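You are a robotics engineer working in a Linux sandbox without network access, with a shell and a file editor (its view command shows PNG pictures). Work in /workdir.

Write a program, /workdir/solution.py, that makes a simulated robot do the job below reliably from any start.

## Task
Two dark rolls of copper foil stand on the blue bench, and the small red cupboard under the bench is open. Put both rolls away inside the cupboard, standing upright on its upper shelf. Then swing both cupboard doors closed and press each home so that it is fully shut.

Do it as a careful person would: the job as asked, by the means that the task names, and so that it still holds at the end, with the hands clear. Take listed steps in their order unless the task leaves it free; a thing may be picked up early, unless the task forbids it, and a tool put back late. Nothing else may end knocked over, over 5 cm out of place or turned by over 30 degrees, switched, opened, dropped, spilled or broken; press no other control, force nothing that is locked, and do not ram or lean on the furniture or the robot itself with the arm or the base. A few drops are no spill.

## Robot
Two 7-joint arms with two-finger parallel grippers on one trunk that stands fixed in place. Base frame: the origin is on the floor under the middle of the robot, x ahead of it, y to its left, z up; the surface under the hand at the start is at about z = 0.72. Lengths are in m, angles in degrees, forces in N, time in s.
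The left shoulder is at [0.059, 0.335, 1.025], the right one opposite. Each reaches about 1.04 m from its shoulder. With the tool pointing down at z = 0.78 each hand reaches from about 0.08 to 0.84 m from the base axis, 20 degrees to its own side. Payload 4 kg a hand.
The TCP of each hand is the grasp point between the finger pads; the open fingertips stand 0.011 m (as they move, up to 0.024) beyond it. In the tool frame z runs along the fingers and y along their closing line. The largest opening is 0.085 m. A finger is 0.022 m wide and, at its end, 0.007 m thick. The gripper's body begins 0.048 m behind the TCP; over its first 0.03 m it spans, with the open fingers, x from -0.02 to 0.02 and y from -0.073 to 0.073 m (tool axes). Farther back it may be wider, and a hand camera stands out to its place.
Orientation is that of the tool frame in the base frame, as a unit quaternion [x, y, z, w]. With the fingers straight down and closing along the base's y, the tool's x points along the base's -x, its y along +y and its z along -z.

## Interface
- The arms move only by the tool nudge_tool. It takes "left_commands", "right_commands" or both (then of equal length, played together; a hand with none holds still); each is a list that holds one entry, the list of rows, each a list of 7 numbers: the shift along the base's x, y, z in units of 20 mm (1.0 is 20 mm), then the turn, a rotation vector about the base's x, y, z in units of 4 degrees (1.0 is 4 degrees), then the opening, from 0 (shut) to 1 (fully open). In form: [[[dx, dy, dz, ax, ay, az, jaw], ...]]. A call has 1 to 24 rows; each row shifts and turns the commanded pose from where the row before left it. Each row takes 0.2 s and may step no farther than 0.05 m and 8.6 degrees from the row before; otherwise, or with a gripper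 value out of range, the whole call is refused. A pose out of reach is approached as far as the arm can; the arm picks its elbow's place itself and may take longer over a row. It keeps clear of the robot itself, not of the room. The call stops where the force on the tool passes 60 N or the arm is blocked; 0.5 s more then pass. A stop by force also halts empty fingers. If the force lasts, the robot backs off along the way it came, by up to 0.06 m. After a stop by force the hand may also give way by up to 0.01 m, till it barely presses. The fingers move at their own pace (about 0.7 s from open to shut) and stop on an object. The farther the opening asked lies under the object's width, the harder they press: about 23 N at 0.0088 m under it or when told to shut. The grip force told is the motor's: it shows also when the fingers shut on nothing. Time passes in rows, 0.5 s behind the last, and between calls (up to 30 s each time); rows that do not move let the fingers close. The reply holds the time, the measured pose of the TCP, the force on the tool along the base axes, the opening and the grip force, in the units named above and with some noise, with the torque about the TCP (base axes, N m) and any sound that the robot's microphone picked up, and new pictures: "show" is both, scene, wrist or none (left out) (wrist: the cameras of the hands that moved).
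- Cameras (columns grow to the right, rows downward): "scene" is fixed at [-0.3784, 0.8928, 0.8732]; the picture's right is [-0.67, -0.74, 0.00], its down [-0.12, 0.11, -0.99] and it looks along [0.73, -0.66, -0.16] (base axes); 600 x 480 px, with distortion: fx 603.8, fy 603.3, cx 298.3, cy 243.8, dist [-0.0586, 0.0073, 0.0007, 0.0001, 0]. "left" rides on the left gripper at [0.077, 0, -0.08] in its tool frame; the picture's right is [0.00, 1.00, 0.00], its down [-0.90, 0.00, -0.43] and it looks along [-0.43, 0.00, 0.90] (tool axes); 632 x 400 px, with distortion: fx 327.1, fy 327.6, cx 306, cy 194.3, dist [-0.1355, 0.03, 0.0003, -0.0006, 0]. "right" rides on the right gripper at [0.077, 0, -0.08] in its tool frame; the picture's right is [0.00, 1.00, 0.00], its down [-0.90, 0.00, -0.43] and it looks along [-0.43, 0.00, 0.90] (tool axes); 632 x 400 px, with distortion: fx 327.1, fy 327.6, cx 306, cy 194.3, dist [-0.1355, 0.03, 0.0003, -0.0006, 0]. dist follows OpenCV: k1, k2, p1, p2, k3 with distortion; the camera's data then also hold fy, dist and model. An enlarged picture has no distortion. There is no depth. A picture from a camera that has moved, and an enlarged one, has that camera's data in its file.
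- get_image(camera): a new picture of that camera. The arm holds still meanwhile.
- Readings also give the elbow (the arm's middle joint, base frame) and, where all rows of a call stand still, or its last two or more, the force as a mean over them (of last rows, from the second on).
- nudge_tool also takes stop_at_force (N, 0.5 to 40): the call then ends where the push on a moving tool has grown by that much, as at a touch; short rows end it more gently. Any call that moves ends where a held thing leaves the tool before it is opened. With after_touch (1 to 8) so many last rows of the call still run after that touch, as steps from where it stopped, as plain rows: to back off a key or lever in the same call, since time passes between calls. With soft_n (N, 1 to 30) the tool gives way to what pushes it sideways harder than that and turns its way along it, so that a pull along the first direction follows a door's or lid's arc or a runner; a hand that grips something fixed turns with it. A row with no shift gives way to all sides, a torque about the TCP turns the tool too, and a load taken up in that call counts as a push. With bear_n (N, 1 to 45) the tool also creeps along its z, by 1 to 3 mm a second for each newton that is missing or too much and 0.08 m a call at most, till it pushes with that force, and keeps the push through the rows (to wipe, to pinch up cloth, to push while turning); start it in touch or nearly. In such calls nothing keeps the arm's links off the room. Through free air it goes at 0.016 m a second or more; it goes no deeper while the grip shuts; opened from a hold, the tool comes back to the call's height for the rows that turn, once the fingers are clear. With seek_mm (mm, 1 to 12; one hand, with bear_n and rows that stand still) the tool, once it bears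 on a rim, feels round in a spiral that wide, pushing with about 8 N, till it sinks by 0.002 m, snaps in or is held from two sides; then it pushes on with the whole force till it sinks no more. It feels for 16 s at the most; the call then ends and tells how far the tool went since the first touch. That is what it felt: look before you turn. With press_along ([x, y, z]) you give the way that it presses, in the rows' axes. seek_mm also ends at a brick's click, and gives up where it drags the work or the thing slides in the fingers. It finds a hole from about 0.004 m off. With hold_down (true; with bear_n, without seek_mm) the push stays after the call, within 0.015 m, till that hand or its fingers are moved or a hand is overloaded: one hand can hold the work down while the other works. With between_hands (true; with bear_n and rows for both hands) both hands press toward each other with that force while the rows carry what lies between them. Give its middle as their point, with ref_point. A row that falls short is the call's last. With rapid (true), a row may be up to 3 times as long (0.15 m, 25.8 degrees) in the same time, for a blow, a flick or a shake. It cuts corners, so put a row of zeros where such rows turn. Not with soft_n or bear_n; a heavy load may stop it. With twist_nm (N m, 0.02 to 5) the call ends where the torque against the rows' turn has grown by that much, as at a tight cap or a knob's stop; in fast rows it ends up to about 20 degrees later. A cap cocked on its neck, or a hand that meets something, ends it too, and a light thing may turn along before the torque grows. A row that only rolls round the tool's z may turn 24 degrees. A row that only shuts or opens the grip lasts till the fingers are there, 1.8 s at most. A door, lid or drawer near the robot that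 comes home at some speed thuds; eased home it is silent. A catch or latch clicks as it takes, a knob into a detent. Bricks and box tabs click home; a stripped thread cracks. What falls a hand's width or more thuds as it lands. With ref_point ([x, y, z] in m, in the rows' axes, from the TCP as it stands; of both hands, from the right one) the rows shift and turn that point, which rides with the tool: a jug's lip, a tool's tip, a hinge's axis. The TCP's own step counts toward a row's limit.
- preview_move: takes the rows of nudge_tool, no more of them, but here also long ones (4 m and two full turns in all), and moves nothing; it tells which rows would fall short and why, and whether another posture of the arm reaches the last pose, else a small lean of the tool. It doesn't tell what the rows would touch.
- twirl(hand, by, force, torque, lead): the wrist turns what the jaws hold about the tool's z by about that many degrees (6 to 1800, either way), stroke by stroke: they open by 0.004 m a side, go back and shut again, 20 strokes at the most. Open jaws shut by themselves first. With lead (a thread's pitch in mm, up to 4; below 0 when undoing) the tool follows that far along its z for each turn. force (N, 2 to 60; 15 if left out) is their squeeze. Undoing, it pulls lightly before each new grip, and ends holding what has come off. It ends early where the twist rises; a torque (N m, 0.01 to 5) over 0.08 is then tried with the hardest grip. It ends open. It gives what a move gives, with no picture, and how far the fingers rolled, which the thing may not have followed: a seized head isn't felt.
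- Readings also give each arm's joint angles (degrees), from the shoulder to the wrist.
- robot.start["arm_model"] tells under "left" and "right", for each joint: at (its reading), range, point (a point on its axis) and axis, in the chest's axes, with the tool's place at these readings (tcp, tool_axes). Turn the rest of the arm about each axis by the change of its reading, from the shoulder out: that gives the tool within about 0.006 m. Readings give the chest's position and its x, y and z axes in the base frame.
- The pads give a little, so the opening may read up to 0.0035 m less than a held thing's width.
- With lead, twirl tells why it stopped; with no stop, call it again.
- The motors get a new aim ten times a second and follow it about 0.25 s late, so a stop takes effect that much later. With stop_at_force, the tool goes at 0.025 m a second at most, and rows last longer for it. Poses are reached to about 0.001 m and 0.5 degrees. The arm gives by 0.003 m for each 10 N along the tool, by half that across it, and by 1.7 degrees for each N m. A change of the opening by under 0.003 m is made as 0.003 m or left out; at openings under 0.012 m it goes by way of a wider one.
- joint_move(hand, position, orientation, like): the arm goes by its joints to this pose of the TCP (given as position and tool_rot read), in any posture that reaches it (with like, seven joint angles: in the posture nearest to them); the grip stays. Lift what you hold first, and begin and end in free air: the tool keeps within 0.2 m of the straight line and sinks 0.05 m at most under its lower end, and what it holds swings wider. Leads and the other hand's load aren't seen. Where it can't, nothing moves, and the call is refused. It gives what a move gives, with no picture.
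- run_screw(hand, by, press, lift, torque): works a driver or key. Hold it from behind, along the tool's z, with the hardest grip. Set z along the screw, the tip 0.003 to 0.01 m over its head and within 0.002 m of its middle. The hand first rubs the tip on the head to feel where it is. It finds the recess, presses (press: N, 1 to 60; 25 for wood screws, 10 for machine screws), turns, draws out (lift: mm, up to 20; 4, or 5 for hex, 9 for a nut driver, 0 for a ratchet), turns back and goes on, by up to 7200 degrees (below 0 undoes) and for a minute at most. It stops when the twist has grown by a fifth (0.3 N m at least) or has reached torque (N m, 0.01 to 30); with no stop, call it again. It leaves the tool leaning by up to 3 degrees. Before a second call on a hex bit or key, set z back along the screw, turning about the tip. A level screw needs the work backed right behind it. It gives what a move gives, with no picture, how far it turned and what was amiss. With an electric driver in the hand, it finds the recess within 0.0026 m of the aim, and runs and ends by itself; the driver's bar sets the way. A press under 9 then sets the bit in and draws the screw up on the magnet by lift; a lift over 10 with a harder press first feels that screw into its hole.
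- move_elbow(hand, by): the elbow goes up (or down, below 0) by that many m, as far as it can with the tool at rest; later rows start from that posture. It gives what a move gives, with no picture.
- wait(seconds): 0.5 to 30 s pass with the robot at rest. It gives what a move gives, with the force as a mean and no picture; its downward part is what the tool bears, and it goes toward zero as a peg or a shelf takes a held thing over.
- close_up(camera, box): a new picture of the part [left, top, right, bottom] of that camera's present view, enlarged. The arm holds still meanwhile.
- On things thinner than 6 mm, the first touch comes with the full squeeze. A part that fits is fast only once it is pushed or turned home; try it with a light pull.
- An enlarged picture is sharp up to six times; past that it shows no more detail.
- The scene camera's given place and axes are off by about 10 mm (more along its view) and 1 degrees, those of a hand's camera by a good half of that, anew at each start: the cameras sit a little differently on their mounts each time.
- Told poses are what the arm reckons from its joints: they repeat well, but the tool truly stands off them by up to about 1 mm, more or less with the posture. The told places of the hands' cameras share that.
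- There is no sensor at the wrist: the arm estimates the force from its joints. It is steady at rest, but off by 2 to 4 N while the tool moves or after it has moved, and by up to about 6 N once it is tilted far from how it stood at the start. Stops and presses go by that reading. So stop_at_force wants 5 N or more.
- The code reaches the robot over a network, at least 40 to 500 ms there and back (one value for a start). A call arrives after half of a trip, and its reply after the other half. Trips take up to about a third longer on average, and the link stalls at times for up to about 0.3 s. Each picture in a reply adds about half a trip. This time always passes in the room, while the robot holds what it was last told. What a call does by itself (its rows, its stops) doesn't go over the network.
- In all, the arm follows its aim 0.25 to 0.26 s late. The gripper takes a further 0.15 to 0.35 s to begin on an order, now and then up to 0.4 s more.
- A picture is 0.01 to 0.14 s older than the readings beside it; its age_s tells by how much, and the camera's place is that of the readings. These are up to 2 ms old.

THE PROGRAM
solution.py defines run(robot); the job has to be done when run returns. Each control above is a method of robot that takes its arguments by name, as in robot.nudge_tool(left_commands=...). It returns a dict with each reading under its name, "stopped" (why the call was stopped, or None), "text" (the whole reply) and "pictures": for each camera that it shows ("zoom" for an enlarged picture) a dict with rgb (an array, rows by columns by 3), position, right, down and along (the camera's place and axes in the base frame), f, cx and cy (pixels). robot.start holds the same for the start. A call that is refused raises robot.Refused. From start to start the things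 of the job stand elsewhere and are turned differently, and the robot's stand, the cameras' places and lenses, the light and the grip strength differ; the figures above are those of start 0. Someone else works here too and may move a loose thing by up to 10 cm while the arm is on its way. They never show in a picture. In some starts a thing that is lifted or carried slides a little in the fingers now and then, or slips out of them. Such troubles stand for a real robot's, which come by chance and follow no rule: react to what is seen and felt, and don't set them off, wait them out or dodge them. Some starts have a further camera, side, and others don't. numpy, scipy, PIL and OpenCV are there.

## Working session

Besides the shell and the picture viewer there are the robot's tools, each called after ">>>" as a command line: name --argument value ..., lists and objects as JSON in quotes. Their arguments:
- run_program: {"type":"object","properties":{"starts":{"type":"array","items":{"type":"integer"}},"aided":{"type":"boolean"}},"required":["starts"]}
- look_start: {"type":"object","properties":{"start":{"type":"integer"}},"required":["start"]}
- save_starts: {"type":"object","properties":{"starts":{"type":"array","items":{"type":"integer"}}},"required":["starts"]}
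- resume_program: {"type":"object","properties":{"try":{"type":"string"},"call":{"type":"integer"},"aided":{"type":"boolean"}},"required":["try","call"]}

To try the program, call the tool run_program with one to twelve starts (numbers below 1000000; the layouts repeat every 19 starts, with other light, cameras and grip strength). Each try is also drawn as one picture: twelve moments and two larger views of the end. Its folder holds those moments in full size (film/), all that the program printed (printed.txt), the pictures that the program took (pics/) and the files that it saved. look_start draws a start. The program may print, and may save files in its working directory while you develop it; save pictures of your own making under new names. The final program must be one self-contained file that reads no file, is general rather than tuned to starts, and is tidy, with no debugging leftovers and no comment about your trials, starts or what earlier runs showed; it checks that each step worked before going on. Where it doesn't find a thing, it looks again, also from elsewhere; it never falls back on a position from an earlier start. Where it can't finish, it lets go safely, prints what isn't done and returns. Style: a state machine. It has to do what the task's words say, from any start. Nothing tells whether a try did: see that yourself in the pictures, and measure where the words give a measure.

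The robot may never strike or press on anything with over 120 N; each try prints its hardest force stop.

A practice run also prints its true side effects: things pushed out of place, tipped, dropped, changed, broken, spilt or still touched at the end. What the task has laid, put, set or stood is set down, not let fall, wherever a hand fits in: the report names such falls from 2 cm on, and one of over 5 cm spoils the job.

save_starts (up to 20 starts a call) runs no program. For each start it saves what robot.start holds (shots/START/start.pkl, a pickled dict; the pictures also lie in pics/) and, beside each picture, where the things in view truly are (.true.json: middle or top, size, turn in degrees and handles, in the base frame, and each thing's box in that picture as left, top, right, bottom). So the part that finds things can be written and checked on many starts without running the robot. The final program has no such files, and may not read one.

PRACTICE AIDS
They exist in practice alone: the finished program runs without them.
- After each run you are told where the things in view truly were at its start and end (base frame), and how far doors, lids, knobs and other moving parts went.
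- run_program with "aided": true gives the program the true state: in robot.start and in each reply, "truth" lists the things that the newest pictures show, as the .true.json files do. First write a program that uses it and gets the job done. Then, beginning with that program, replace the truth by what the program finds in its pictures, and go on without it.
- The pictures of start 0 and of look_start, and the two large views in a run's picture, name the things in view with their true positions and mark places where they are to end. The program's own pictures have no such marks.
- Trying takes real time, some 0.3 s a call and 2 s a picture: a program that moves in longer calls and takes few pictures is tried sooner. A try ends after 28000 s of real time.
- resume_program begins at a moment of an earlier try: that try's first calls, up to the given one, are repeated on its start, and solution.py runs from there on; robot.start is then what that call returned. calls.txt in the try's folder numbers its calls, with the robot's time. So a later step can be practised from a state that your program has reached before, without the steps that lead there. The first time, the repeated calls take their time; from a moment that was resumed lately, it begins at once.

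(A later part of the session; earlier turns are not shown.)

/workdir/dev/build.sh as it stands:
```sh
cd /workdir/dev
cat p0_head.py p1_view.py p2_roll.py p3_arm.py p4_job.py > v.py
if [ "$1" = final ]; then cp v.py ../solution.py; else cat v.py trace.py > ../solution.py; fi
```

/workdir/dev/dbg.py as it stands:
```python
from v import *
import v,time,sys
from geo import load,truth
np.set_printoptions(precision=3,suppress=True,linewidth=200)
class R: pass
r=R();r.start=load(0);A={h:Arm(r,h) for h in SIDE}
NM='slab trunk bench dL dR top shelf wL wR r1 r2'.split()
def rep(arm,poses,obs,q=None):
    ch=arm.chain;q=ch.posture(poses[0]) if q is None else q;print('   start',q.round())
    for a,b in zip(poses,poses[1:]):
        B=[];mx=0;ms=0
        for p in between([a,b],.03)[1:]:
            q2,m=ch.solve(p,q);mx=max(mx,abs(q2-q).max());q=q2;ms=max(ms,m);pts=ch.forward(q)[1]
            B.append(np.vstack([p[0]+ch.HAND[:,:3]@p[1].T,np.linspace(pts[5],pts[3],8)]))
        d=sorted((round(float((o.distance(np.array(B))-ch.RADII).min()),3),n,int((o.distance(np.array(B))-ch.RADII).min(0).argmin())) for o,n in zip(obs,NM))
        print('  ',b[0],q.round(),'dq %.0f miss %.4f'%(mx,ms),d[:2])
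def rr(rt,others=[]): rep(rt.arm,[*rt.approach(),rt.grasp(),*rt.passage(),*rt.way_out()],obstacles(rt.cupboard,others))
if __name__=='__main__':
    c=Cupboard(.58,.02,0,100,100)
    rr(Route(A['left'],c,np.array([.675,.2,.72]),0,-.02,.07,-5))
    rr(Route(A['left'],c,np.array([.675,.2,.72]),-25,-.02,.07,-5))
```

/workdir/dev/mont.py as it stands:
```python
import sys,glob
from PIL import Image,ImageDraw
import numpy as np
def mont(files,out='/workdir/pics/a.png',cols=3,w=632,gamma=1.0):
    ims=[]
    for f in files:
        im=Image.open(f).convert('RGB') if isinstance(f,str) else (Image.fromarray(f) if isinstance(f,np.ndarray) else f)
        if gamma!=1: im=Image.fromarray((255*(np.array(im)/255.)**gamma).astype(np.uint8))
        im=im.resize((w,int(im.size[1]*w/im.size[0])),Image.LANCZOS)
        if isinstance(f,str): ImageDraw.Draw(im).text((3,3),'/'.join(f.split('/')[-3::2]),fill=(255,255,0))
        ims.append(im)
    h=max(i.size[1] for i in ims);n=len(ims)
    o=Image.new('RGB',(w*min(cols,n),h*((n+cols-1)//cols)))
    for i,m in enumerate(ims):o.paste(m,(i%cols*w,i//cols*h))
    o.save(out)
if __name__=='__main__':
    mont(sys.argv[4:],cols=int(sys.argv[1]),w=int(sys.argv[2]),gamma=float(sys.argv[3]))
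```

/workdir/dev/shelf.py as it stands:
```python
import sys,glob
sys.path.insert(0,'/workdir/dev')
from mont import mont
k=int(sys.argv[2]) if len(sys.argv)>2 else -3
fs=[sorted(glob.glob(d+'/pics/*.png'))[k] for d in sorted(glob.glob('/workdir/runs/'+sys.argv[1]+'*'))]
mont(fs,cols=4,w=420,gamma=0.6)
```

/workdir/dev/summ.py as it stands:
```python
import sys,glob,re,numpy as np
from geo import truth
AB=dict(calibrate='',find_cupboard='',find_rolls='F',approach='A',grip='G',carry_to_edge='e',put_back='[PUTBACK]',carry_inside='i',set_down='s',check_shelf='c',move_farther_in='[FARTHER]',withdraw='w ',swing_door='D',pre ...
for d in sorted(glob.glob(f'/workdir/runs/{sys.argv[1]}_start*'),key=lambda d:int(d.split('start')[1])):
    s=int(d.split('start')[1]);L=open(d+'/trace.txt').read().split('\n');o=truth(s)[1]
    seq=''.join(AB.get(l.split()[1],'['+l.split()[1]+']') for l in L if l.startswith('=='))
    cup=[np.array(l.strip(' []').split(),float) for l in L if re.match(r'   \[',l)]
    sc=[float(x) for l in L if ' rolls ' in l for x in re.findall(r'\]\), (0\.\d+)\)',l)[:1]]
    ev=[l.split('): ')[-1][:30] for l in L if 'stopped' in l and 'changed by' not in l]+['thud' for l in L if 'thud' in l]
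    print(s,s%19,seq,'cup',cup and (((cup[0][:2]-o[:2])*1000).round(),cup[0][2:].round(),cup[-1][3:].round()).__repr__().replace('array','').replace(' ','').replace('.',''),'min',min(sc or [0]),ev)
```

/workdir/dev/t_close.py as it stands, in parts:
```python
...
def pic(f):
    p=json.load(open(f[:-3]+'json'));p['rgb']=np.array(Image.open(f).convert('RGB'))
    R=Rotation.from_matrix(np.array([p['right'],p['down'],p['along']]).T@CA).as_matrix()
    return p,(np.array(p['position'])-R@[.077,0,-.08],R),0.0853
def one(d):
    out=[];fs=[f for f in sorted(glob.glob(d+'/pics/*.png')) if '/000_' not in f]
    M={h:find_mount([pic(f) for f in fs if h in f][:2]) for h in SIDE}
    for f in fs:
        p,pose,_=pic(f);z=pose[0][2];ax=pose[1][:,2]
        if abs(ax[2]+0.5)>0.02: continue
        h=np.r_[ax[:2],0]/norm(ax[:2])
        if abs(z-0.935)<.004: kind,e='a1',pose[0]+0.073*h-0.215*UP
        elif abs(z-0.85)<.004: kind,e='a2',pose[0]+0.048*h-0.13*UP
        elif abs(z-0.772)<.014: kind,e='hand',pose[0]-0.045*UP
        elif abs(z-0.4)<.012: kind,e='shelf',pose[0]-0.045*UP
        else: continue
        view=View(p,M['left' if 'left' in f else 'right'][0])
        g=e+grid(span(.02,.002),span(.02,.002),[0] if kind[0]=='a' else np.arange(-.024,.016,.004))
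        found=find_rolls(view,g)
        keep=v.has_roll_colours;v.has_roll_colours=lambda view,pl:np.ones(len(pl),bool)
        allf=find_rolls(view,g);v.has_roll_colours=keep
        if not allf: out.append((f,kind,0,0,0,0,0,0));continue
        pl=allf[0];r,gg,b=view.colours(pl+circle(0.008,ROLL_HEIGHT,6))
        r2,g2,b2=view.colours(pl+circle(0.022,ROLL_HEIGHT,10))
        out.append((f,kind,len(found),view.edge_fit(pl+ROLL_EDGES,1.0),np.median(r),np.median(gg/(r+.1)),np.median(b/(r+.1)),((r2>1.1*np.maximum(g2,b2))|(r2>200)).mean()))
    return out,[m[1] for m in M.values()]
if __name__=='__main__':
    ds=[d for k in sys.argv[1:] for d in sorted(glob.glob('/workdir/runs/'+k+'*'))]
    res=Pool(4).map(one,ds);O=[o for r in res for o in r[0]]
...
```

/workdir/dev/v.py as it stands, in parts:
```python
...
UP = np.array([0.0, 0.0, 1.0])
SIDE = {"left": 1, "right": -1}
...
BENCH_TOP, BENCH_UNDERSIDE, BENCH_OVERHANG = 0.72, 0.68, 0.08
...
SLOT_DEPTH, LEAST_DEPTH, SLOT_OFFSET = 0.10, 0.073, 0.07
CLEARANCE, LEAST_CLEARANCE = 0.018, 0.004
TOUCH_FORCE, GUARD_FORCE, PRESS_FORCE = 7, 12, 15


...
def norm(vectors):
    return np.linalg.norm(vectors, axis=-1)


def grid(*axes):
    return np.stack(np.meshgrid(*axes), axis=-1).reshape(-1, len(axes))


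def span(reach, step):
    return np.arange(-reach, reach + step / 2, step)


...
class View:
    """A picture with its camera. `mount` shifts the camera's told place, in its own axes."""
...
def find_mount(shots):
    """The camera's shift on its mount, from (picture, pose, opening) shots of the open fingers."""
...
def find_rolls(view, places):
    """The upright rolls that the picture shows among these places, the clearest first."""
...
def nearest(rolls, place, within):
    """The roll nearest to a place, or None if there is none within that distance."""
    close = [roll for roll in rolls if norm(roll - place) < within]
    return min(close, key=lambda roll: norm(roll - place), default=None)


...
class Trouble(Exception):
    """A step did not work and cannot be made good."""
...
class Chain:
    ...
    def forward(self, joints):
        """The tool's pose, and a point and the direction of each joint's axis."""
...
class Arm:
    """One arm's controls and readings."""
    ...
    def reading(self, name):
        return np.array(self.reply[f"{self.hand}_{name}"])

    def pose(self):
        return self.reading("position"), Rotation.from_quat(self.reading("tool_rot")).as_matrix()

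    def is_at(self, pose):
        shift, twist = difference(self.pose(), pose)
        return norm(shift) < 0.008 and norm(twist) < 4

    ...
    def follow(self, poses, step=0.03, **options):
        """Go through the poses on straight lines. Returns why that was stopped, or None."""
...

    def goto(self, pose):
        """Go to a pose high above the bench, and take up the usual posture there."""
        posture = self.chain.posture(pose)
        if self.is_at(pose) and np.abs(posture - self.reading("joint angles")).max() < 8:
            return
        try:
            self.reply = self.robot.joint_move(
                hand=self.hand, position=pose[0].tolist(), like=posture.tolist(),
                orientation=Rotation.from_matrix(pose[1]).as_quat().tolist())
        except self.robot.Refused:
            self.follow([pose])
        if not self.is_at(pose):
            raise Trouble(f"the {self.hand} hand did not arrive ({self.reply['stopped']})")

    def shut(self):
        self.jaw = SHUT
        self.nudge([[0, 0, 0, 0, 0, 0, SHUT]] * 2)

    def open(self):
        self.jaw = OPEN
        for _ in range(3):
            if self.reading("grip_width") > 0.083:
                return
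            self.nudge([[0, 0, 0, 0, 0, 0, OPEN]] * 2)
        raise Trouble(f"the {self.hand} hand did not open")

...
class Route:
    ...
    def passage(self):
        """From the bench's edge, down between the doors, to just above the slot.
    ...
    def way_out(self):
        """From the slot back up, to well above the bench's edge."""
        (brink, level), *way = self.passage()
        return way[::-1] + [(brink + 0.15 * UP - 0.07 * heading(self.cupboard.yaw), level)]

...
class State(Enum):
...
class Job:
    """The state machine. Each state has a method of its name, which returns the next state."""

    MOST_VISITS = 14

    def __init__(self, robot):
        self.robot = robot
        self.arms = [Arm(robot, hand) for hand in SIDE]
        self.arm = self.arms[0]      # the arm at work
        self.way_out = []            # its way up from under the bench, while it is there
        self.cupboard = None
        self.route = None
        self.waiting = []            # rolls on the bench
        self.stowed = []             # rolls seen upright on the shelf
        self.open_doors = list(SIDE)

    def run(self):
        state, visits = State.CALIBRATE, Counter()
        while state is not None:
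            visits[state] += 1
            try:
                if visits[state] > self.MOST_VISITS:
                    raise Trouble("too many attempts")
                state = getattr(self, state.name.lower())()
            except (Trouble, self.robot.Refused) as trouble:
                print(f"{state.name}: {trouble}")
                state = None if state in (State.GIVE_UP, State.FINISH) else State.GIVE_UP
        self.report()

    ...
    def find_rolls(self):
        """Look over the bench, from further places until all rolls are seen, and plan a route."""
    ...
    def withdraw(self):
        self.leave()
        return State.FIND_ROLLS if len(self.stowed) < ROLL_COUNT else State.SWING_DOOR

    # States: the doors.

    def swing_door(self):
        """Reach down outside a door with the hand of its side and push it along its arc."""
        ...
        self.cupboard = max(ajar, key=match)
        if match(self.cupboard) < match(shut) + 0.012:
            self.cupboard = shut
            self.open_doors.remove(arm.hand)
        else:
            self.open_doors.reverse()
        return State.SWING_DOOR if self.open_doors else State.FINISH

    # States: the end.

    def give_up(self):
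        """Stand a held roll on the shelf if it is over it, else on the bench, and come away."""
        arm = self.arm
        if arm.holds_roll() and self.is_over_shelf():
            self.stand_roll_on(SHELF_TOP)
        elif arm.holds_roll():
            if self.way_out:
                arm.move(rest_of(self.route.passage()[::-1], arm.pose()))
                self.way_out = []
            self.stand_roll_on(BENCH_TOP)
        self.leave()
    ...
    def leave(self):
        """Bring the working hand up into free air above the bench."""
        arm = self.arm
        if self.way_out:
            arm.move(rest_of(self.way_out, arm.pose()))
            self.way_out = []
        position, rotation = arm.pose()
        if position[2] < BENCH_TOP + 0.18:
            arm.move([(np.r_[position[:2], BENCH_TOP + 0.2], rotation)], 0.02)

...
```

```bash
cd /workdir && python3 - <<'E'
p='dev/p3_arm.py'
s=open(p).read()
old=s[s.index("    def goto(self, pose):"):s.index("    def shut(self):")]
new='''    def goto(self, pose):
        """Go to a pose high above the bench, and take up the usual posture there."""
        posture = self.chain.posture(pose)
        if not self.is_at(pose) or np.abs(posture - self.reading("joint angles")).max() > 15:
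            self.swing(pose, posture)

    def swing(self, pose, posture, halvings=3):
        """Go by the joints. A swing that is refused is made in two halves, if they stay high."""
        try:
            self.reply = self.robot.joint_move(
                hand=self.hand, position=pose[0].tolist(), like=posture.tolist(),
                orientation=Rotation.from_matrix(pose[1]).as_quat().tolist())
        except self.robot.Refused:
            middle = (self.reading("joint angles") + posture) / 2
            halfway = self.chain.forward(middle)[0]
            if not halvings or halfway[0][2] < FREE_AIR:
                raise
            self.swing(halfway, middle, halvings - 1)
            self.swing(pose, posture, halvings - 1)
        if not self.is_at(pose):
            raise Trouble(f"the {self.hand} hand did not arrive ({self.reply['stopped']})")

'''
s=s.replace(old,new)
open(p,'w').write(s)

p='dev/p0_head.py'
s=open(p).read()
s=s.replace("CLEARANCE, LEAST_CLEARANCE = 0.018, 0.004\n","CLEARANCE, LEAST_CLEARANCE = 0.018, 0.004\nFREE_AIR = BENCH_TOP + 0.18\n")
open(p,'w').write(s)

p='dev/p4_job.py'
s=open(p).read()
s=s.replace("GIVE_UP","BACK_OFF")
s=s.replace('''        if position[2] < BENCH_TOP + 0.18:
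            arm.move([(np.r_[position[:2], BENCH_TOP + 0.2], rotation)], 0.02)''','''        if position[2] < FREE_AIR:
            arm.move([(np.r_[position[:2], FREE_AIR + 0.02], rotation)], 0.02)''')
s=s.replace("    MOST_VISITS = 14\n","    MOST_VISITS, MOST_SETBACKS = 14, 2\n")
s=s.replace('''        self.open_doors = list(SIDE)
''','''        self.open_doors = list(SIDE)
        self.visits = Counter()
''')
s=s.replace('''        state, visits = State.CALIBRATE, Counter()
        while state is not None:
            visits[state] += 1
            try:
                if visits[state] >''','''        state = State.CALIBRATE
        while state is not None:
            self.visits[state] += 1
            try:
                if self.visits[state] >''')
s=s.replace('''    # States: the end.

    def give_up(self):
        """Stand a held roll on the shelf if it is over it, else on the bench, and come away."""
''','''    # States: trouble, and the end.

    def back_off(self):
        """Stand a held roll on the shelf or the bench, come away, and try afresh or give up."""
''')
s=s.replace('''        self.leave()
        return State.FINISH
''','''        self.leave()
        if self.visits[State.BACK_OFF] > self.MOST_SETBACKS:
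            return State.FINISH
        arm.goto(arm.parked)
        return State.WITHDRAW if self.cupboard else State.CALIBRATE
''')
open(p,'w').write(s)
E
sed -i 's/give_up/back_off/; s/GIVEUP/BACKOFF/' dev/summ.py
sh dev/build.sh final; awk 'length>100' solution.py
cat > dev/h5.py <<'E'


# fault injection: every whole swing is refused; a blocked passage; trouble in the middle of a door's arc
_count = Counter()
class Picky:
    def __init__(self, robot): self.r, self.refuse = robot, False
    def __getattr__(self, name): return getattr(self.r, name)
    def joint_move(self, **k):
        if self.refuse:
            self.refuse = False
            raise self.r.Refused("injected")
        return self.r.joint_move(**k)
_swing, _carry, _move = Arm.swing, Job.carry_inside, Arm.move
def swing(self, pose, posture, halvings=3):
    self.robot.refuse = halvings == 3
    _swing(self, pose, posture, halvings)
def carry_inside(self):
    _count["c"] += 1
    if _count["c"] == 1:
        self.way_out = self.route.way_out()
        self.arm.follow(self.route.passage()[1:3], 0.0495)
        raise Trouble("injected block")
    return _carry(self)
def move(self, poses, step=0.03):
    if len(poses) == 12 and step == 0.01:
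        _count["d"] += 1
        if _count["d"] == 1:
            _move(self, poses[:7], step)
            raise Trouble("injected halt")
    _move(self, poses, step)
Arm.swing, Job.carry_inside, Arm.move = swing, carry_inside, move
def run(robot):
    Job(Picky(robot)).run()
E
cat dev/v.py dev/h5.py dev/trace.py > solution.py
```

```text
(no output)
```

>>> run_program --starts '[112,123]' --aided true

```text
start 112: the program ran to its end; ended at 366 s after 136 calls; force stops 0; side effects: none; picture: runs/017_start112/film.png
truly, at the start (base frame, m): roll of copper foil middle [0.676, 0.386, 0.762], turned 44.0 degrees; roll of copper foil middle [0.759, 0.049, 0.762], turned 5.0 degrees; left red cupboard door middle [0.533, 0.322, 0.341], turned to 100.0 degrees (shut 0.0, open 105.0); right red cupboard door middle [0.533, -0.082, 0.341], turned to 100.0 degrees (shut 0.0, open 105.0); gasket pick middle [0.857, 0.448, 0.728], turned -86.0 degrees; bench scale tare button middle [0.854, -0.195, 0.739], slid to -0.0 (shut 0.0, open 0.002); masking tape middle [0.71, 0.268, 0.652], turned -77.0 degrees; masking tape middle [0.71, 0.102, 0.652], turned -78.0 degrees; white rag middle [0.845, 0.662, 0.724], its own corners [[0.858, 0.744, 0.728], [0.902, 0.599, 0.722], [0.818, 0.589, 0.724], [0.783, 0.712, 0.723]], 91% lying open; gasket ring middle [0.875, 0.3, 0.728]
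truly, at the end (base frame, m): roll of copper foil middle [0.73, 0.192, 0.394], turned 28.0 degrees; roll of copper foil middle [0.73, 0.05, 0.394], turned -7.0 degrees; left red cupboard door middle [0.639, 0.217, 0.341], turned to -0.0 degrees (shut 0.0, open 105.0); right red cupboard door middle [0.639, 0.023, 0.341], turned to -0.0 degrees (shut 0.0, open 105.0)
truly, parts that move: left red cupboard door turns from 0 (shut) to 105 (open) degrees: 100 at the start, -0 to 100 on the way, -0 at the end; right red cupboard door turns from 0 (shut) to 105 (open) degrees: 100 at the start, 0 to 100 on the way, -0 at the end; bench scale tare button slides from 0 (shut) to 2 (open) mm: -0 at the start, -0 to -0 on the way, -0 at the end; stop button of the foil press slides from 0 (shut) to 6 (open) mm: -0 at the start, -0 to -0 on the way, -0 at the end; stamp button of the foil press slides from 0 (shut) to 6 (open) mm: -0 at the start, -0 to -0 on the way, -0 at the end; dwell switch of the foil press turns from 0 (shut) to 90 (open) degrees: 0 at the start, 0 to 0 on the way, 0 at the end; power switch of the foil press turns from 0 (shut) to 90 (open) degrees: 90 at the start, 90 to 90 on the way, 90 at the end; heat switch of the foil press turns from 0 (shut) to 90 (open) degrees: 90 at the start, 90 to 90 on the way, 90 at the end
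CARRY_INSIDE: injected block
SWING_DOOR: injected halt
Both rolls stowed, both doors shut.

start 123: the program ran to its end; ended at 327 s after 136 calls; force stops 0; side effects: none; picture: runs/017_start123/film.png
truly, at the start (base frame, m): roll of copper foil middle [0.654, 0.06, 0.762], turned -103.0 degrees; roll of copper foil middle [0.538, -0.044, 0.762], turned 145.0 degrees; left red cupboard door middle [0.483, 0.222, 0.341], turned to 100.0 degrees (shut 0.0, open 105.0); right red cupboard door middle [0.483, -0.182, 0.341], turned to 100.0 degrees (shut 0.0, open 105.0); gasket pick middle [0.807, 0.348, 0.728], turned -86.0 degrees; gasket ring middle [0.825, 0.2, 0.728]; gasket ring middle [0.822, 0.12, 0.727]; white rag middle [0.795, 0.562, 0.724], its own corners [[0.808, 0.644, 0.728], [0.852, 0.499, 0.722], [0.768, 0.489, 0.724], [0.733, 0.612, 0.723]], 91% lying open; gasket tray middle [0.865, 0.12, 0.731], turned -90.0 degrees; gasket ring middle [0.905, 0.194, 0.728]; bench scale tare button middle [0.804, -0.295, 0.739], slid to -0.0 (shut 0.0, open 0.002); gasket ring middle [0.829, 0.042, 0.727]; gasket ring middle [0.901, 0.114, 0.727]
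truly, at the end (base frame, m): left red cupboard door middle [0.589, 0.117, 0.341], turned to -0.0 degrees (shut 0.0, open 105.0); right red cupboard door middle [0.589, -0.077, 0.341], turned to -0.0 degrees (shut 0.0, open 105.0); trimmed flask shell middle [0.662, 0.856, 0.903], turned 60.0 degrees; untrimmed flask shell middle [0.852, -0.513, 0.903], turned -110.0 degrees
truly, parts that move: left red cupboard door turns from 0 (shut) to 105 (open) degrees: 100 at the start, -0 to 100 on the way, -0 at the end; right red cupboard door turns from 0 (shut) to 105 (open) degrees: 100 at the start, 0 to 100 on the way, -0 at the end; bench scale tare button slides from 0 (shut) to 2 (open) mm: -0 at the start, -0 to -0 on the way, -0 at the end; dwell switch of the foil press turns from 0 (shut) to 90 (open) degrees: 0 at the start, 0 to 0 on the way, 0 at the end; stamp button of the foil press slides from 0 (shut) to 6 (open) mm: -0 at the start, -0 to -0 on the way, -0 at the end; heat switch of the foil press turns from 0 (shut) to 90 (open) degrees: 90 at the start, 90 to 90 on the way, 90 at the end; power switch of the foil press turns from 0 (shut) to 90 (open) degrees: 90 at the start, 90 to 90 on the way, 90 at the end; stop button of the foil press slides from 0 (shut) to 6 (open) mm: -0 at the start, -0 to -0 on the way, -0 at the end
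CARRY_INSIDE: injected block
SWING_DOOR: injected halt
Both rolls stowed, both doors shut.
```

```bash
cd /workdir && sh dev/build.sh final && md5sum solution.py && grep -cE "pickle|trace|inject|truth" solution.py
```

```text
2d33d7cfeae39a2964b2847a79a8816d  solution.py
0
```

>>> run_program --starts '[124,125,126,127,128,129,130,131,132,133,134,135]'

```text
start 124: the program ran to its end; ended at 233 s after 82 calls; force stops 0; side effects: none; picture: runs/018_start124/film.png
truly, at the start (base frame, m): roll of copper foil middle [0.627, -0.046, 0.762], turned 86.0 degrees; roll of copper foil middle [0.687, -0.307, 0.762], turned -163.0 degrees; left red cupboard door middle [0.533, 0.172, 0.341], turned to 100.0 degrees (shut 0.0, open 105.0); right red cupboard door middle [0.533, -0.232, 0.341], turned to 100.0 degrees (shut 0.0, open 105.0); gasket ring middle [0.875, 0.15, 0.728]; gasket ring middle [0.872, 0.07, 0.727]; gasket pick middle [0.857, 0.298, 0.728], turned -86.0 degrees; bench scale tare button middle [0.854, -0.345, 0.739], slid to -0.0 (shut 0.0, open 0.002); gasket tray middle [0.915, 0.07, 0.731], turned -90.0 degrees; gasket ring middle [0.879, -0.008, 0.727]; gasket ring middle [0.955, 0.144, 0.728]; gasket ring middle [0.951, 0.064, 0.727]; bench scale middle [0.94, -0.29, 0.729], turned -90.0 degrees; pliers middle [0.922, -0.133, 0.728], turned 5.0 degrees; untrimmed flask shell middle [0.902, -0.563, 0.903], turned -110.0 degrees
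truly, at the end (base frame, m): roll of copper foil middle [0.731, 0.04, 0.394], turned 97.0 degrees; roll of copper foil middle [0.731, -0.099, 0.394], turned -151.0 degrees; left red cupboard door middle [0.639, 0.067, 0.341], turned to -0.0 degrees (shut 0.0, open 105.0); right red cupboard door middle [0.639, -0.127, 0.341], turned to -0.0 degrees (shut 0.0, open 105.0); trimmed flask shell middle [0.712, 0.806, 0.903], turned 60.0 degrees
truly, parts that move: left red cupboard door turns from 0 (shut) to 105 (open) degrees: 100 at the start, -0 to 100 on the way, -0 at the end; right red cupboard door turns from 0 (shut) to 105 (open) degrees: 100 at the start, 0 to 100 on the way, -0 at the end; bench scale tare button slides from 0 (shut) to 2 (open) mm: -0 at the start, -0 to -0 on the way, -0 at the end; stamp button of the foil press slides from 0 (shut) to 6 (open) mm: -0 at the start, -0 to -0 on the way, -0 at the end; dwell switch of the foil press turns from 0 (shut) to 90 (open) degrees: 0 at the start, 0 to 0 on the way, 0 at the end; stop button of the foil press slides from 0 (shut) to 6 (open) mm: -0 at the start, -0 to -0 on the way, -0 at the end
Both rolls stowed, both doors shut.

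start 125: the program ran to its end; ended at 243 s after 84 calls; force stops 0; side effects: none; picture: runs/018_start125/film.png
truly, at the start (base frame, m): roll of copper foil middle [0.55, -0.117, 0.762], turned -7.0 degrees; roll of copper foil middle [0.533, 0.056, 0.762], turned -78.0 degrees; left red cupboard door middle [0.483, 0.222, 0.341], turned to 100.0 degrees (shut 0.0, open 105.0); right red cupboard door middle [0.483, -0.182, 0.341], turned to 100.0 degrees (shut 0.0, open 105.0); bench scale tare button middle [0.804, -0.295, 0.739], slid to -0.0 (shut 0.0, open 0.002); gasket ring middle [0.825, 0.2, 0.728]; gasket ring middle [0.822, 0.12, 0.727]; gasket ring middle [0.829, 0.042, 0.727]; pliers middle [0.872, -0.083, 0.728], turned 5.0 degrees; gasket pick middle [0.807, 0.348, 0.728], turned -86.0 degrees
truly, at the end (base frame, m): left red cupboard door middle [0.589, 0.117, 0.341], turned to -0.0 degrees (shut 0.0, open 105.0); right red cupboard door middle [0.589, -0.077, 0.341], turned to -0.0 degrees (shut 0.0, open 105.0); sprue middle [0.86, -0.49, 1.102], turned -110.0 degrees; untrimmed flask shell middle [0.852, -0.513, 0.903], turned -110.0 degrees; sprue middle [0.88, -0.71, 1.102], turned 5.0 degrees
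truly, parts that move: left red cupboard door turns from 0 (shut) to 105 (open) degrees: 100 at the start, -0 to 100 on the way, -0 at the end; right red cupboard door turns from 0 (shut) to 105 (open) degrees: 100 at the start, 0 to 100 on the way, -0 at the end; bench scale tare button slides from 0 (shut) to 2 (open) mm: -0 at the start, -0 to -0 on the way, -0 at the end; stop button of the foil press slides from 0 (shut) to 6 (open) mm: -0 at the start, -0 to -0 on the way, -0 at the end; dwell switch of the foil press turns from 0 (shut) to 90 (open) degrees: 0 at the start, 0 to 0 on the way, 0 at the end; stamp button of the foil press slides from 0 (shut) to 6 (open) mm: -0 at the start, -0 to -0 on the way, -0 at the end
Both rolls stowed, both doors shut.

start 126: the program ran to its end; ended at 300 s after 101 calls; force stops 0; side effects: none; picture: runs/018_start126/film.png
truly, at the start (base frame, m): roll of copper foil middle [0.594, 0.296, 0.762], turned 152.0 degrees; roll of copper foil middle [0.677, -0.179, 0.762], turned -154.0 degrees; left red cupboard door middle [0.533, 0.222, 0.341], turned to 100.0 degrees (shut 0.0, open 105.0); right red cupboard door middle [0.533, -0.182, 0.341], turned to 100.0 degrees (shut 0.0, open 105.0); gasket pick middle [0.857, 0.348, 0.728], turned -86.0 degrees; gasket ring middle [0.875, 0.2, 0.728]; gasket ring middle [0.872, 0.12, 0.727]; gasket tray middle [0.915, 0.12, 0.731], turned -90.0 degrees; gasket ring middle [0.879, 0.042, 0.727]; white rag middle [0.845, 0.562, 0.724], its own corners [[0.858, 0.644, 0.728], [0.902, 0.499, 0.722], [0.818, 0.489, 0.724], [0.783, 0.612, 0.723]], 91% lying open; gasket ring middle [0.955, 0.194, 0.728]; bench scale tare button middle [0.854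, -0.295, 0.739], slid to -0.0 (shut 0.0, open 0.002)
truly, at the end (base frame, m): left red cupboard door middle [0.639, 0.117, 0.341], turned to -0.0 degrees (shut 0.0, open 105.0); right red cupboard door middle [0.639, -0.077, 0.341], turned to -0.0 degrees (shut 0.0, open 105.0); trimmed flask shell middle [0.712, 0.856, 0.903], turned 60.0 degrees
truly, parts that move: left red cupboard door turns from 0 (shut) to 105 (open) degrees: 100 at the start, -0 to 100 on the way, -0 at the end; right red cupboard door turns from 0 (shut) to 105 (open) degrees: 100 at the start, 0 to 100 on the way, -0 at the end; bench scale tare button slides from 0 (shut) to 2 (open) mm: -0 at the start, -0 to -0 on the way, -0 at the end; stop button of the foil press slides from 0 (shut) to 6 (open) mm: -0 at the start, -0 to -0 on the way, -0 at the end; stamp button of the foil press slides from 0 (shut) to 6 (open) mm: -0 at the start, -0 to -0 on the way, -0 at the end; dwell switch of the foil press turns from 0 (shut) to 90 (open) degrees: 0 at the start, 0 to 0 on the way, 0 at the end
Both rolls stowed, both doors shut.

start 127: the program ran to its end; ended at 269 s after 84 calls; force stops 0; side effects: none; picture: runs/018_start127/film.png
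truly, at the start (base frame, m): roll of copper foil middle [0.583, 0.264, 0.762], turned -98.0 degrees; roll of copper foil middle [0.609, -0.304, 0.762], turned -167.0 degrees; left red cupboard door middle [0.533, 0.222, 0.341], turned to 100.0 degrees (shut 0.0, open 105.0); right red cupboard door middle [0.533, -0.182, 0.341], turned to 100.0 degrees (shut 0.0, open 105.0); bench scale tare button middle [0.854, -0.295, 0.739], slid to -0.0 (shut 0.0, open 0.002)
truly, at the end (base frame, m): left red cupboard door middle [0.639, 0.117, 0.341], turned to -0.0 degrees (shut 0.0, open 105.0); right red cupboard door middle [0.639, -0.077, 0.341], turned to -0.0 degrees (shut 0.0, open 105.0); trimmed flask shell middle [0.712, 0.856, 0.903], turned 60.0 degrees
truly, parts that move: left red cupboard door turns from 0 (shut) to 105 (open) degrees: 100 at the start, -0 to 100 on the way, -0 at the end; right red cupboard door turns from 0 (shut) to 105 (open) degrees: 100 at the start, 0 to 100 on the way, -0 at the end; bench scale tare button slides from 0 (shut) to 2 (open) mm: -0 at the start, -0 to -0 on the way, -0 at the end; dwell switch of the foil press turns from 0 (shut) to 90 (open) degrees: 0 at the start, 0 to 0 on the way, 0 at the end; stamp button of the foil press slides from 0 (shut) to 6 (open) mm: -0 at the start, -0 to -0 on the way, -0 at the end; stop button of the foil press slides from 0 (shut) to 6 (open) mm: -0 at the start, -0 to -0 on the way, -0 at the end
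Both rolls stowed, both doors shut.

start 128: the program ran to its end; ended at 247 s after 78 calls; force stops 0; side effects: none; picture: runs/018_start128/film.png
truly, at the start (base frame, m): roll of copper foil middle [0.651, 0.094, 0.762], turned 39.0 degrees; roll of copper foil middle [0.542, 0.057, 0.762], turned 139.0 degrees; left red cupboard door middle [0.483, 0.172, 0.341], turned to 100.0 degrees (shut 0.0, open 105.0); right red cupboard door middle [0.483, -0.232, 0.341], turned to 100.0 degrees (shut 0.0, open 105.0); gasket pick middle [0.807, 0.298, 0.728], turned -86.0 degrees; bench scale tare button middle [0.804, -0.345, 0.739], slid to -0.0 (shut 0.0, open 0.002); gasket ring middle [0.825, 0.15, 0.728]; gasket ring middle [0.822, 0.07, 0.727]
truly, at the end (base frame, m): left red cupboard door middle [0.589, 0.067, 0.341], turned to -0.0 degrees (shut 0.0, open 105.0); right red cupboard door middle [0.589, -0.127, 0.341], turned to -0.0 degrees (shut 0.0, open 105.0); trimmed flask shell middle [0.662, 0.806, 0.903], turned 60.0 degrees; untrimmed flask shell middle [0.852, -0.563, 0.903], turned -110.0 degrees
truly, parts that move: left red cupboard door turns from 0 (shut) to 105 (open) degrees: 100 at the start, -0 to 100 on the way, -0 at the end; right red cupboard door turns from 0 (shut) to 105 (open) degrees: 100 at the start, 0 to 100 on the way, -0 at the end; bench scale tare button slides from 0 (shut) to 2 (open) mm: -0 at the start, -0 to -0 on the way, -0 at the end; heat switch of the foil press turns from 0 (shut) to 90 (open) degrees: 90 at the start, 90 to 90 on the way, 90 at the end; dwell switch of the foil press turns from 0 (shut) to 90 (open) degrees: 0 at the start, 0 to 0 on the way, 0 at the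 end; stamp button of the foil press slides from 0 (shut) to 6 (open) mm: -0 at the start, -0 to -0 on the way, -0 at the end; power switch of the foil press turns from 0 (shut) to 90 (open) degrees: 90 at the start, 90 to 90 on the way, 90 at the end
Both rolls stowed, both doors shut.

start 129: the program ran to its end; ended at 318 s after 130 calls; force stops 0; side effects: none; picture: runs/018_start129/film.png
truly, at the start (base frame, m): roll of copper foil middle [0.656, 0.273, 0.762], turned -5.0 degrees; roll of copper foil middle [0.608, 0.028, 0.762], turned 173.0 degrees; left red cupboard door middle [0.483, 0.172, 0.341], turned to 100.0 degrees (shut 0.0, open 105.0); right red cupboard door middle [0.483, -0.232, 0.341], turned to 100.0 degrees (shut 0.0, open 105.0); gasket pick middle [0.807, 0.298, 0.728], turned -86.0 degrees; gasket ring middle [0.825, 0.15, 0.728]; gasket ring middle [0.822, 0.07, 0.727]; white rag middle [0.795, 0.512, 0.724], its own corners [[0.808, 0.594, 0.728], [0.852, 0.449, 0.722], [0.768, 0.44, 0.724], [0.733, 0.562, 0.723]], 91% lying open; bench scale tare button middle [0.804, -0.345, 0.739], slid to -0.0 (shut 0.0, open 0.002); gasket tray middle [0.865, 0.07, 0.731], turned -90.0 degrees; gasket ring middle [0.905, 0.144, 0.728]; pliers middle [0.872, -0.133, 0.728], turned 5.0 degrees; gasket ring middle [0.829, -0.008, 0.727]
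truly, at the end (base frame, m): roll of copper foil middle [0.68, 0.044, 0.394], turned -48.0 degrees; roll of copper foil middle [0.682, -0.095, 0.394], turned 161.0 degrees; left red cupboard door middle [0.589, 0.067, 0.341], turned to -0.0 degrees (shut 0.0, open 105.0); right red cupboard door middle [0.589, -0.127, 0.341], turned to -0.0 degrees (shut 0.0, open 105.0); trimmed flask shell middle [0.662, 0.806, 0.903], turned 60.0 degrees; untrimmed flask shell middle [0.852, -0.563, 0.903], turned -110.0 degrees
truly, parts that move: left red cupboard door turns from 0 (shut) to 105 (open) degrees: 100 at the start, -0 to 100 on the way, -0 at the end; right red cupboard door turns from 0 (shut) to 105 (open) degrees: 100 at the start, 0 to 100 on the way, -0 at the end; bench scale tare button slides from 0 (shut) to 2 (open) mm: -0 at the start, -0 to -0 on the way, -0 at the end; dwell switch of the foil press turns from 0 (shut) to 90 (open) degrees: 0 at the start, 0 to 0 on the way, 0 at the end; heat switch of the foil press turns from 0 (shut) to 90 (open) degrees: 90 at the start, 90 to 90 on the way, 90 at the end; stamp button of the foil press slides from 0 (shut) to 6 (open) mm: -0 at the start, -0 to -0 on the way, -0 at the end; power switch of the foil press turns from 0 (shut) to 90 (open) degrees: 90 at the start, 90 to 90 on the way, 90 at the end
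Both rolls stowed, both doors shut.

start 130: the program ran to its end; ended at 265 s after 84 calls; force stops 0; side effects: none; picture: runs/018_start130/film.png
truly, at the start (base frame, m): roll of copper foil middle [0.756, 0.257, 0.762], turned 55.0 degrees; roll of copper foil middle [0.649, -0.253, 0.762], turned 103.0 degrees; left red cupboard door middle [0.533, 0.272, 0.341], turned to 100.0 degrees (shut 0.0, open 105.0); right red cupboard door middle [0.533, -0.132, 0.341], turned to 100.0 degrees (shut 0.0, open 105.0); bench scale tare button middle [0.854, -0.245, 0.739], slid to -0.0 (shut 0.0, open 0.002); gasket ring middle [0.875, 0.25, 0.728]; gasket pick middle [0.857, 0.398, 0.728], turned -86.0 degrees
truly, at the end (base frame, m): left red cupboard door middle [0.639, 0.167, 0.341], turned to -0.0 degrees (shut 0.0, open 105.0); right red cupboard door middle [0.639, -0.027, 0.341], turned to -0.0 degrees (shut 0.0, open 105.0); trimmed flask shell middle [0.712, 0.906, 0.903], turned 60.0 degrees
truly, parts that move: left red cupboard door turns from 0 (shut) to 105 (open) degrees: 100 at the start, -0 to 100 on the way, -0 at the end; right red cupboard door turns from 0 (shut) to 105 (open) degrees: 100 at the start, 0 to 100 on the way, -0 at the end; bench scale tare button slides from 0 (shut) to 2 (open) mm: -0 at the start, -0 to -0 on the way, -0 at the end; power switch of the foil press turns from 0 (shut) to 90 (open) degrees: 90 at the start, 90 to 90 on the way, 90 at the end; heat switch of the foil press turns from 0 (shut) to 90 (open) degrees: 90 at the start, 90 to 90 on the way, 90 at the end; dwell switch of the foil press turns from 0 (shut) to 90 (open) degrees: 0 at the start, 0 to 0 on the way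, 0 at the end; stamp button of the foil press slides from 0 (shut) to 6 (open) mm: -0 at the start, -0 to -0 on the way, -0 at the end; stop button of the foil press slides from 0 (shut) to 6 (open) mm: -0 at the start, -0 to -0 on the way, -0 at the end
Both rolls stowed, both doors shut.

start 131: the program ran to its end; ended at 230 s after 83 calls; force stops 0; side effects: none; picture: runs/018_start131/film.png
truly, at the start (base frame, m): roll of copper foil middle [0.676, 0.386, 0.762], turned 44.0 degrees; roll of copper foil middle [0.759, 0.049, 0.762], turned 5.0 degrees; left red cupboard door middle [0.533, 0.322, 0.341], turned to 100.0 degrees (shut 0.0, open 105.0); right red cupboard door middle [0.533, -0.082, 0.341], turned to 100.0 degrees (shut 0.0, open 105.0); masking tape middle [0.71, 0.268, 0.652], turned -77.0 degrees
truly, at the end (base frame, m): roll of copper foil middle [0.733, 0.189, 0.394], turned 27.0 degrees; roll of copper foil middle [0.731, 0.05, 0.394], turned -4.0 degrees; left red cupboard door middle [0.639, 0.217, 0.341], turned to -0.0 degrees (shut 0.0, open 105.0); right red cupboard door middle [0.639, 0.023, 0.341], turned to -0.0 degrees (shut 0.0, open 105.0)
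truly, parts that move: left red cupboard door turns from 0 (shut) to 105 (open) degrees: 100 at the start, -0 to 100 on the way, -0 at the end; right red cupboard door turns from 0 (shut) to 105 (open) degrees: 100 at the start, 0 to 100 on the way, -0 at the end; bench scale tare button slides from 0 (shut) to 2 (open) mm: -0 at the start, -0 to -0 on the way, -0 at the end; stop button of the foil press slides from 0 (shut) to 6 (open) mm: -0 at the start, -0 to -0 on the way, -0 at the end; stamp button of the foil press slides from 0 (shut) to 6 (open) mm: -0 at the start, -0 to -0 on the way, -0 at the end; dwell switch of the foil press turns from 0 (shut) to 90 (open) degrees: 0 at the start, 0 to 0 on the way, 0 at the end; power switch of the foil press turns from 0 (shut) to 90 (open) degrees: 90 at the start, 90 to 90 on the way, 90 at the end; heat switch of the foil press turns from 0 (shut) to 90 (open) degrees: 90 at the start, 90 to 90 on the way, 90 at the end
Both rolls stowed, both doors shut.

start 132: the program ran to its end; ended at 249 s after 79 calls; force stops 0; side effects: none; picture: runs/018_start132/film.png
truly, at the start (base frame, m): roll of copper foil middle [0.814, 0.049, 0.762], turned -153.0 degrees; roll of copper foil middle [0.634, -0.007, 0.762], turned -178.0 degrees; left red cupboard door middle [0.583, 0.272, 0.341], turned to 100.0 degrees (shut 0.0, open 105.0); right red cupboard door middle [0.583, -0.132, 0.341], turned to 100.0 degrees (shut 0.0, open 105.0)
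truly, at the end (base frame, m): left red cupboard door middle [0.689, 0.167, 0.341], turned to -0.0 degrees (shut 0.0, open 105.0); right red cupboard door middle [0.689, -0.027, 0.341], turned to -0.0 degrees (shut 0.0, open 105.0)
truly, parts that move: left red cupboard door turns from 0 (shut) to 105 (open) degrees: 100 at the start, -0 to 100 on the way, -0 at the end; right red cupboard door turns from 0 (shut) to 105 (open) degrees: 100 at the start, 0 to 100 on the way, -0 at the end; bench scale tare button slides from 0 (shut) to 2 (open) mm: -0 at the start, -0 to -0 on the way, -0 at the end; dwell switch of the foil press turns from 0 (shut) to 90 (open) degrees: 0 at the start, 0 to 0 on the way, 0 at the end; stamp button of the foil press slides from 0 (shut) to 6 (open) mm: -0 at the start, -0 to -0 on the way, -0 at the end; stop button of the foil press slides from 0 (shut) to 6 (open) mm: -0 at the start, -0 to -0 on the way, -0 at the end; heat switch of the foil press turns from 0 (shut) to 90 (open) degrees: 90 at the start, 90 to 90 on the way, 90 at the end
Both rolls stowed, both doors shut.

start 133: the program ran to its end; ended at 250 s after 82 calls; force stops 0; side effects: none; picture: runs/018_start133/film.png
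truly, at the start (base frame, m): roll of copper foil middle [0.675, 0.201, 0.762], turned -23.0 degrees; roll of copper foil middle [0.673, -0.243, 0.762], turned -160.0 degrees; left red cupboard door middle [0.483, 0.222, 0.341], turned to 100.0 degrees (shut 0.0, open 105.0); right red cupboard door middle [0.483, -0.182, 0.341], turned to 100.0 degrees (shut 0.0, open 105.0); gasket ring middle [0.825, 0.2, 0.728]; gasket pick middle [0.807, 0.348, 0.728], turned -86.0 degrees; gasket ring middle [0.822, 0.12, 0.727]; gasket tray middle [0.865, 0.12, 0.731], turned -90.0 degrees; gasket ring middle [0.829, 0.042, 0.727]; gasket ring middle [0.905, 0.194, 0.728]; gasket ring middle [0.901, 0.114, 0.727]; bench scale tare button middle [0.804, -0.295, 0.739], slid to -0.0 (shut 0.0, open 0.002); power switch of the foil press middle [0.984, 0.205, 0.785], turned to 90.0 degrees (shut 0.0, open 90.0); white rag middle [0.795, 0.562, 0.724], its own corners [[0.808, 0.644, 0.728], [0.852, 0.499, 0.722], [0.768, 0.49, 0.724], [0.733, 0.612, 0.723]], 91% lying open; heat switch of the foil press middle [0.984, 0.135, 0.785], turned to 90.0 degrees (shut 0.0, open 90.0)
truly, at the end (base frame, m): left red cupboard door middle [0.589, 0.117, 0.341], turned to -0.0 degrees (shut 0.0, open 105.0); right red cupboard door middle [0.589, -0.077, 0.341], turned to -0.0 degrees (shut 0.0, open 105.0); trimmed flask shell middle [0.662, 0.856, 0.903], turned 60.0 degrees; sprue middle [0.86, -0.49, 1.102], turned -110.0 degrees; untrimmed flask shell middle [0.852, -0.513, 0.903], turned -110.0 degrees; sprue middle [0.88, -0.71, 1.102], turned 5.0 degrees
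truly, parts that move: left red cupboard door turns from 0 (shut) to 105 (open) degrees: 100 at the start, -0 to 100 on the way, -0 at the end; right red cupboard door turns from 0 (shut) to 105 (open) degrees: 100 at the start, 0 to 100 on the way, -0 at the end; bench scale tare button slides from 0 (shut) to 2 (open) mm: -0 at the start, -0 to -0 on the way, -0 at the end; power switch of the foil press turns from 0 (shut) to 90 (open) degrees: 90 at the start, 90 to 90 on the way, 90 at the end; heat switch of the foil press turns from 0 (shut) to 90 (open) degrees: 90 at the start, 90 to 90 on the way, 90 at the end; dwell switch of the foil press turns from 0 (shut) to 90 (open) degrees: 0 at the start, 0 to 0 on the way, 0 at the end; stamp button of the foil press slides from 0 (shut) to 6 (open) mm: -0 at the start, -0 to -0 on the way, -0 at the end; stop button of the foil press slides from 0 (shut) to 6 (open) mm: -0 at the start, -0 to -0 on the way, -0 at the end
Both rolls stowed, both doors shut.

start 134: the program ran to its end; ended at 264 s after 93 calls; force stops 0; side effects: none; picture: runs/018_start134/film.png
truly, at the start (base frame, m): roll of copper foil middle [0.63, 0.249, 0.762], turned 121.0 degrees; roll of copper foil middle [0.699, -0.057, 0.762], turned -172.0 degrees; left red cupboard door middle [0.483, 0.172, 0.341], turned to 100.0 degrees (shut 0.0, open 105.0); right red cupboard door middle [0.483, -0.232, 0.341], turned to 100.0 degrees (shut 0.0, open 105.0); gasket ring middle [0.825, 0.15, 0.728]; gasket ring middle [0.822, 0.07, 0.727]; gasket pick middle [0.807, 0.298, 0.728], turned -86.0 degrees; bench scale tare button middle [0.804, -0.345, 0.739], slid to -0.0 (shut 0.0, open 0.002); gasket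 ring middle [0.829, -0.008, 0.727]; gasket tray middle [0.865, 0.07, 0.731], turned -90.0 degrees; pliers middle [0.872, -0.133, 0.728], turned 5.0 degrees; gasket ring middle [0.905, 0.144, 0.728]
truly, at the end (base frame, m): left red cupboard door middle [0.589, 0.067, 0.341], turned to -0.0 degrees (shut 0.0, open 105.0); right red cupboard door middle [0.589, -0.127, 0.341], turned to -0.0 degrees (shut 0.0, open 105.0); trimmed flask shell middle [0.662, 0.806, 0.903], turned 60.0 degrees; sprue middle [0.86, -0.54, 1.102], turned -110.0 degrees; untrimmed flask shell middle [0.852, -0.563, 0.903], turned -110.0 degrees
truly, parts that move: left red cupboard door turns from 0 (shut) to 105 (open) degrees: 100 at the start, -0 to 100 on the way, -0 at the end; right red cupboard door turns from 0 (shut) to 105 (open) degrees: 100 at the start, 0 to 100 on the way, -0 at the end; bench scale tare button slides from 0 (shut) to 2 (open) mm: -0 at the start, -0 to -0 on the way, -0 at the end; stamp button of the foil press slides from 0 (shut) to 6 (open) mm: -0 at the start, -0 to -0 on the way, -0 at the end; stop button of the foil press slides from 0 (shut) to 6 (open) mm: -0 at the start, -0 to -0 on the way, -0 at the end; dwell switch of the foil press turns from 0 (shut) to 90 (open) degrees: 0 at the start, 0 to 0 on the way, 0 at the end; power switch of the foil press turns from 0 (shut) to 90 (open) degrees: 90 at the start, 90 to 90 on the way, 90 at the end; heat switch of the foil press turns from 0 (shut) to 90 (open) degrees: 90 at the start, 90 to 90 on the way, 90 at the end
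Both rolls stowed, both doors shut.

start 135: the program ran to its end; ended at 234 s after 82 calls; force stops 0; side effects: none; picture: runs/018_start135/film.png
truly, at the start (base frame, m): roll of copper foil middle [0.594, -0.183, 0.762], turned 177.0 degrees; roll of copper foil middle [0.718, -0.196, 0.762], turned 171.0 degrees; left red cupboard door middle [0.483, 0.172, 0.341], turned to 100.0 degrees (shut 0.0, open 105.0); right red cupboard door middle [0.483, -0.232, 0.341], turned to 100.0 degrees (shut 0.0, open 105.0); bench scale tare button middle [0.804, -0.345, 0.739], slid to -0.0 (shut 0.0, open 0.002); untrimmed flask shell middle [0.852, -0.563, 0.903], turned -110.0 degrees; sprue middle [0.86, -0.54, 1.102], turned -110.0 degrees; bench scale middle [0.89, -0.29, 0.729], turned -90.0 degrees; gasket ring middle [0.822, 0.07, 0.727]; gasket ring middle [0.825, 0.15, 0.728]; pliers middle [0.872, -0.133, 0.728], turned 5.0 degrees; gasket ring middle [0.829, -0.008, 0.727]
truly, at the end (base frame, m): left red cupboard door middle [0.589, 0.067, 0.341], turned to -0.0 degrees (shut 0.0, open 105.0); right red cupboard door middle [0.589, -0.127, 0.341], turned to -0.0 degrees (shut 0.0, open 105.0); trimmed flask shell middle [0.662, 0.806, 0.903], turned 60.0 degrees; sprue middle [0.86, -0.54, 1.102], turned -110.0 degrees; untrimmed flask shell middle [0.852, -0.563, 0.903], turned -110.0 degrees
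truly, parts that move: left red cupboard door turns from 0 (shut) to 105 (open) degrees: 100 at the start, -0 to 100 on the way, -0 at the end; right red cupboard door turns from 0 (shut) to 105 (open) degrees: 100 at the start, 0 to 100 on the way, -0 at the end; bench scale tare button slides from 0 (shut) to 2 (open) mm: -0 at the start, -0 to -0 on the way, -0 at the end; stop button of the foil press slides from 0 (shut) to 6 (open) mm: -0 at the start, -0 to -0 on the way, -0 at the end; stamp button of the foil press slides from 0 (shut) to 6 (open) mm: -0 at the start, -0 to -0 on the way, -0 at the end; dwell switch of the foil press turns from 0 (shut) to 90 (open) degrees: 0 at the start, 0 to 0 on the way, 0 at the end
Both rolls stowed, both doors shut.
```

```bash
cd /workdir && python3 dev/shelf.py 018; cd dev; cat > t_events.py <<'E'
from t_close import *
def one(d):
    out=[];fs=[f for f in sorted(glob.glob(d+'/pics/*.png')) if '/000_' not in f]
    M={h:find_mount([pic(f) for f in fs if h in f][:2])[0] for h in SIDE}
    for f in fs:
        p,pose,_=pic(f);z=pose[0][2];ax=pose[1][:,2]
        if abs(ax[2]+0.5)>0.02: continue
        h=np.r_[ax[:2],0]/norm(ax[:2]);view=View(p,M['left' if 'left' in f else 'right'])
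        if abs(z-0.935)<.004 or abs(z-0.85)<.004:
            e=pose[0]+(0.073 if z>.9 else 0.048)*h;e[2]=.72
            r=nearest(find_rolls(view,e+grid(span(.12,.003),span(.12,.003),[0])),e,1)
            if r is None: out.append('unseen#'+f[-13:])
            elif norm(r-e)>.02: out.append('moved%d'%(1000*norm(r-e)))
        elif abs(z-0.772)<.02 or abs(z-0.4)<.018:
            e=pose[0]-0.045*UP+0.003*h
            r=nearest(find_rolls(view,e+grid(span(.024,.002),span(.016,.002),np.arange(-.044,.016,.004))),e,1)
            k='s' if z<.5 else 'e' if z>.774 else 'g'
            out.append(k+('?' if r is None else '%d'%round(1000*(r-e)[2])))
    return d[-3:]+' '+' '.join(out)
if __name__=='__main__':
    for r in Pool(2).map(one,[d for k in sys.argv[1:] for d in sorted(glob.glob('/workdir/runs/'+k+'*'))]): print(r)
E
OMP_NUM_THREADS=1 python3 t_events.py 018
```

```text
124 g0 e-1 s0 g0 e0 s0
125 g-1 e-2 s-2 g-5 e0 s0
126 g-1 e-17 e-17 g-1 e-1 s-2 g-2 e-1 s-1
127 g-1 e-1 s-1 g-1 e0 s0
128 g0 e0 s0 g0 e-1 s-1
129 g-1 e-17 e-17 g0 e-16 e-16 g-1 e-1 s-1 moved55 g-1 e-2 s-3
130 g0 e-1 s-1 g0 e-1 s-1
131 g-1 e-5 s-6 g0 e-1 s-1
132 g-1 e-1 s-1 g0 e0 s0
133 g-1 e-1 s-1 g0 e-1 s0
134 moved62 g0 e0 s-1 g0 g0 s0
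135 g0 e0 s0 g0 e0 s-3
```

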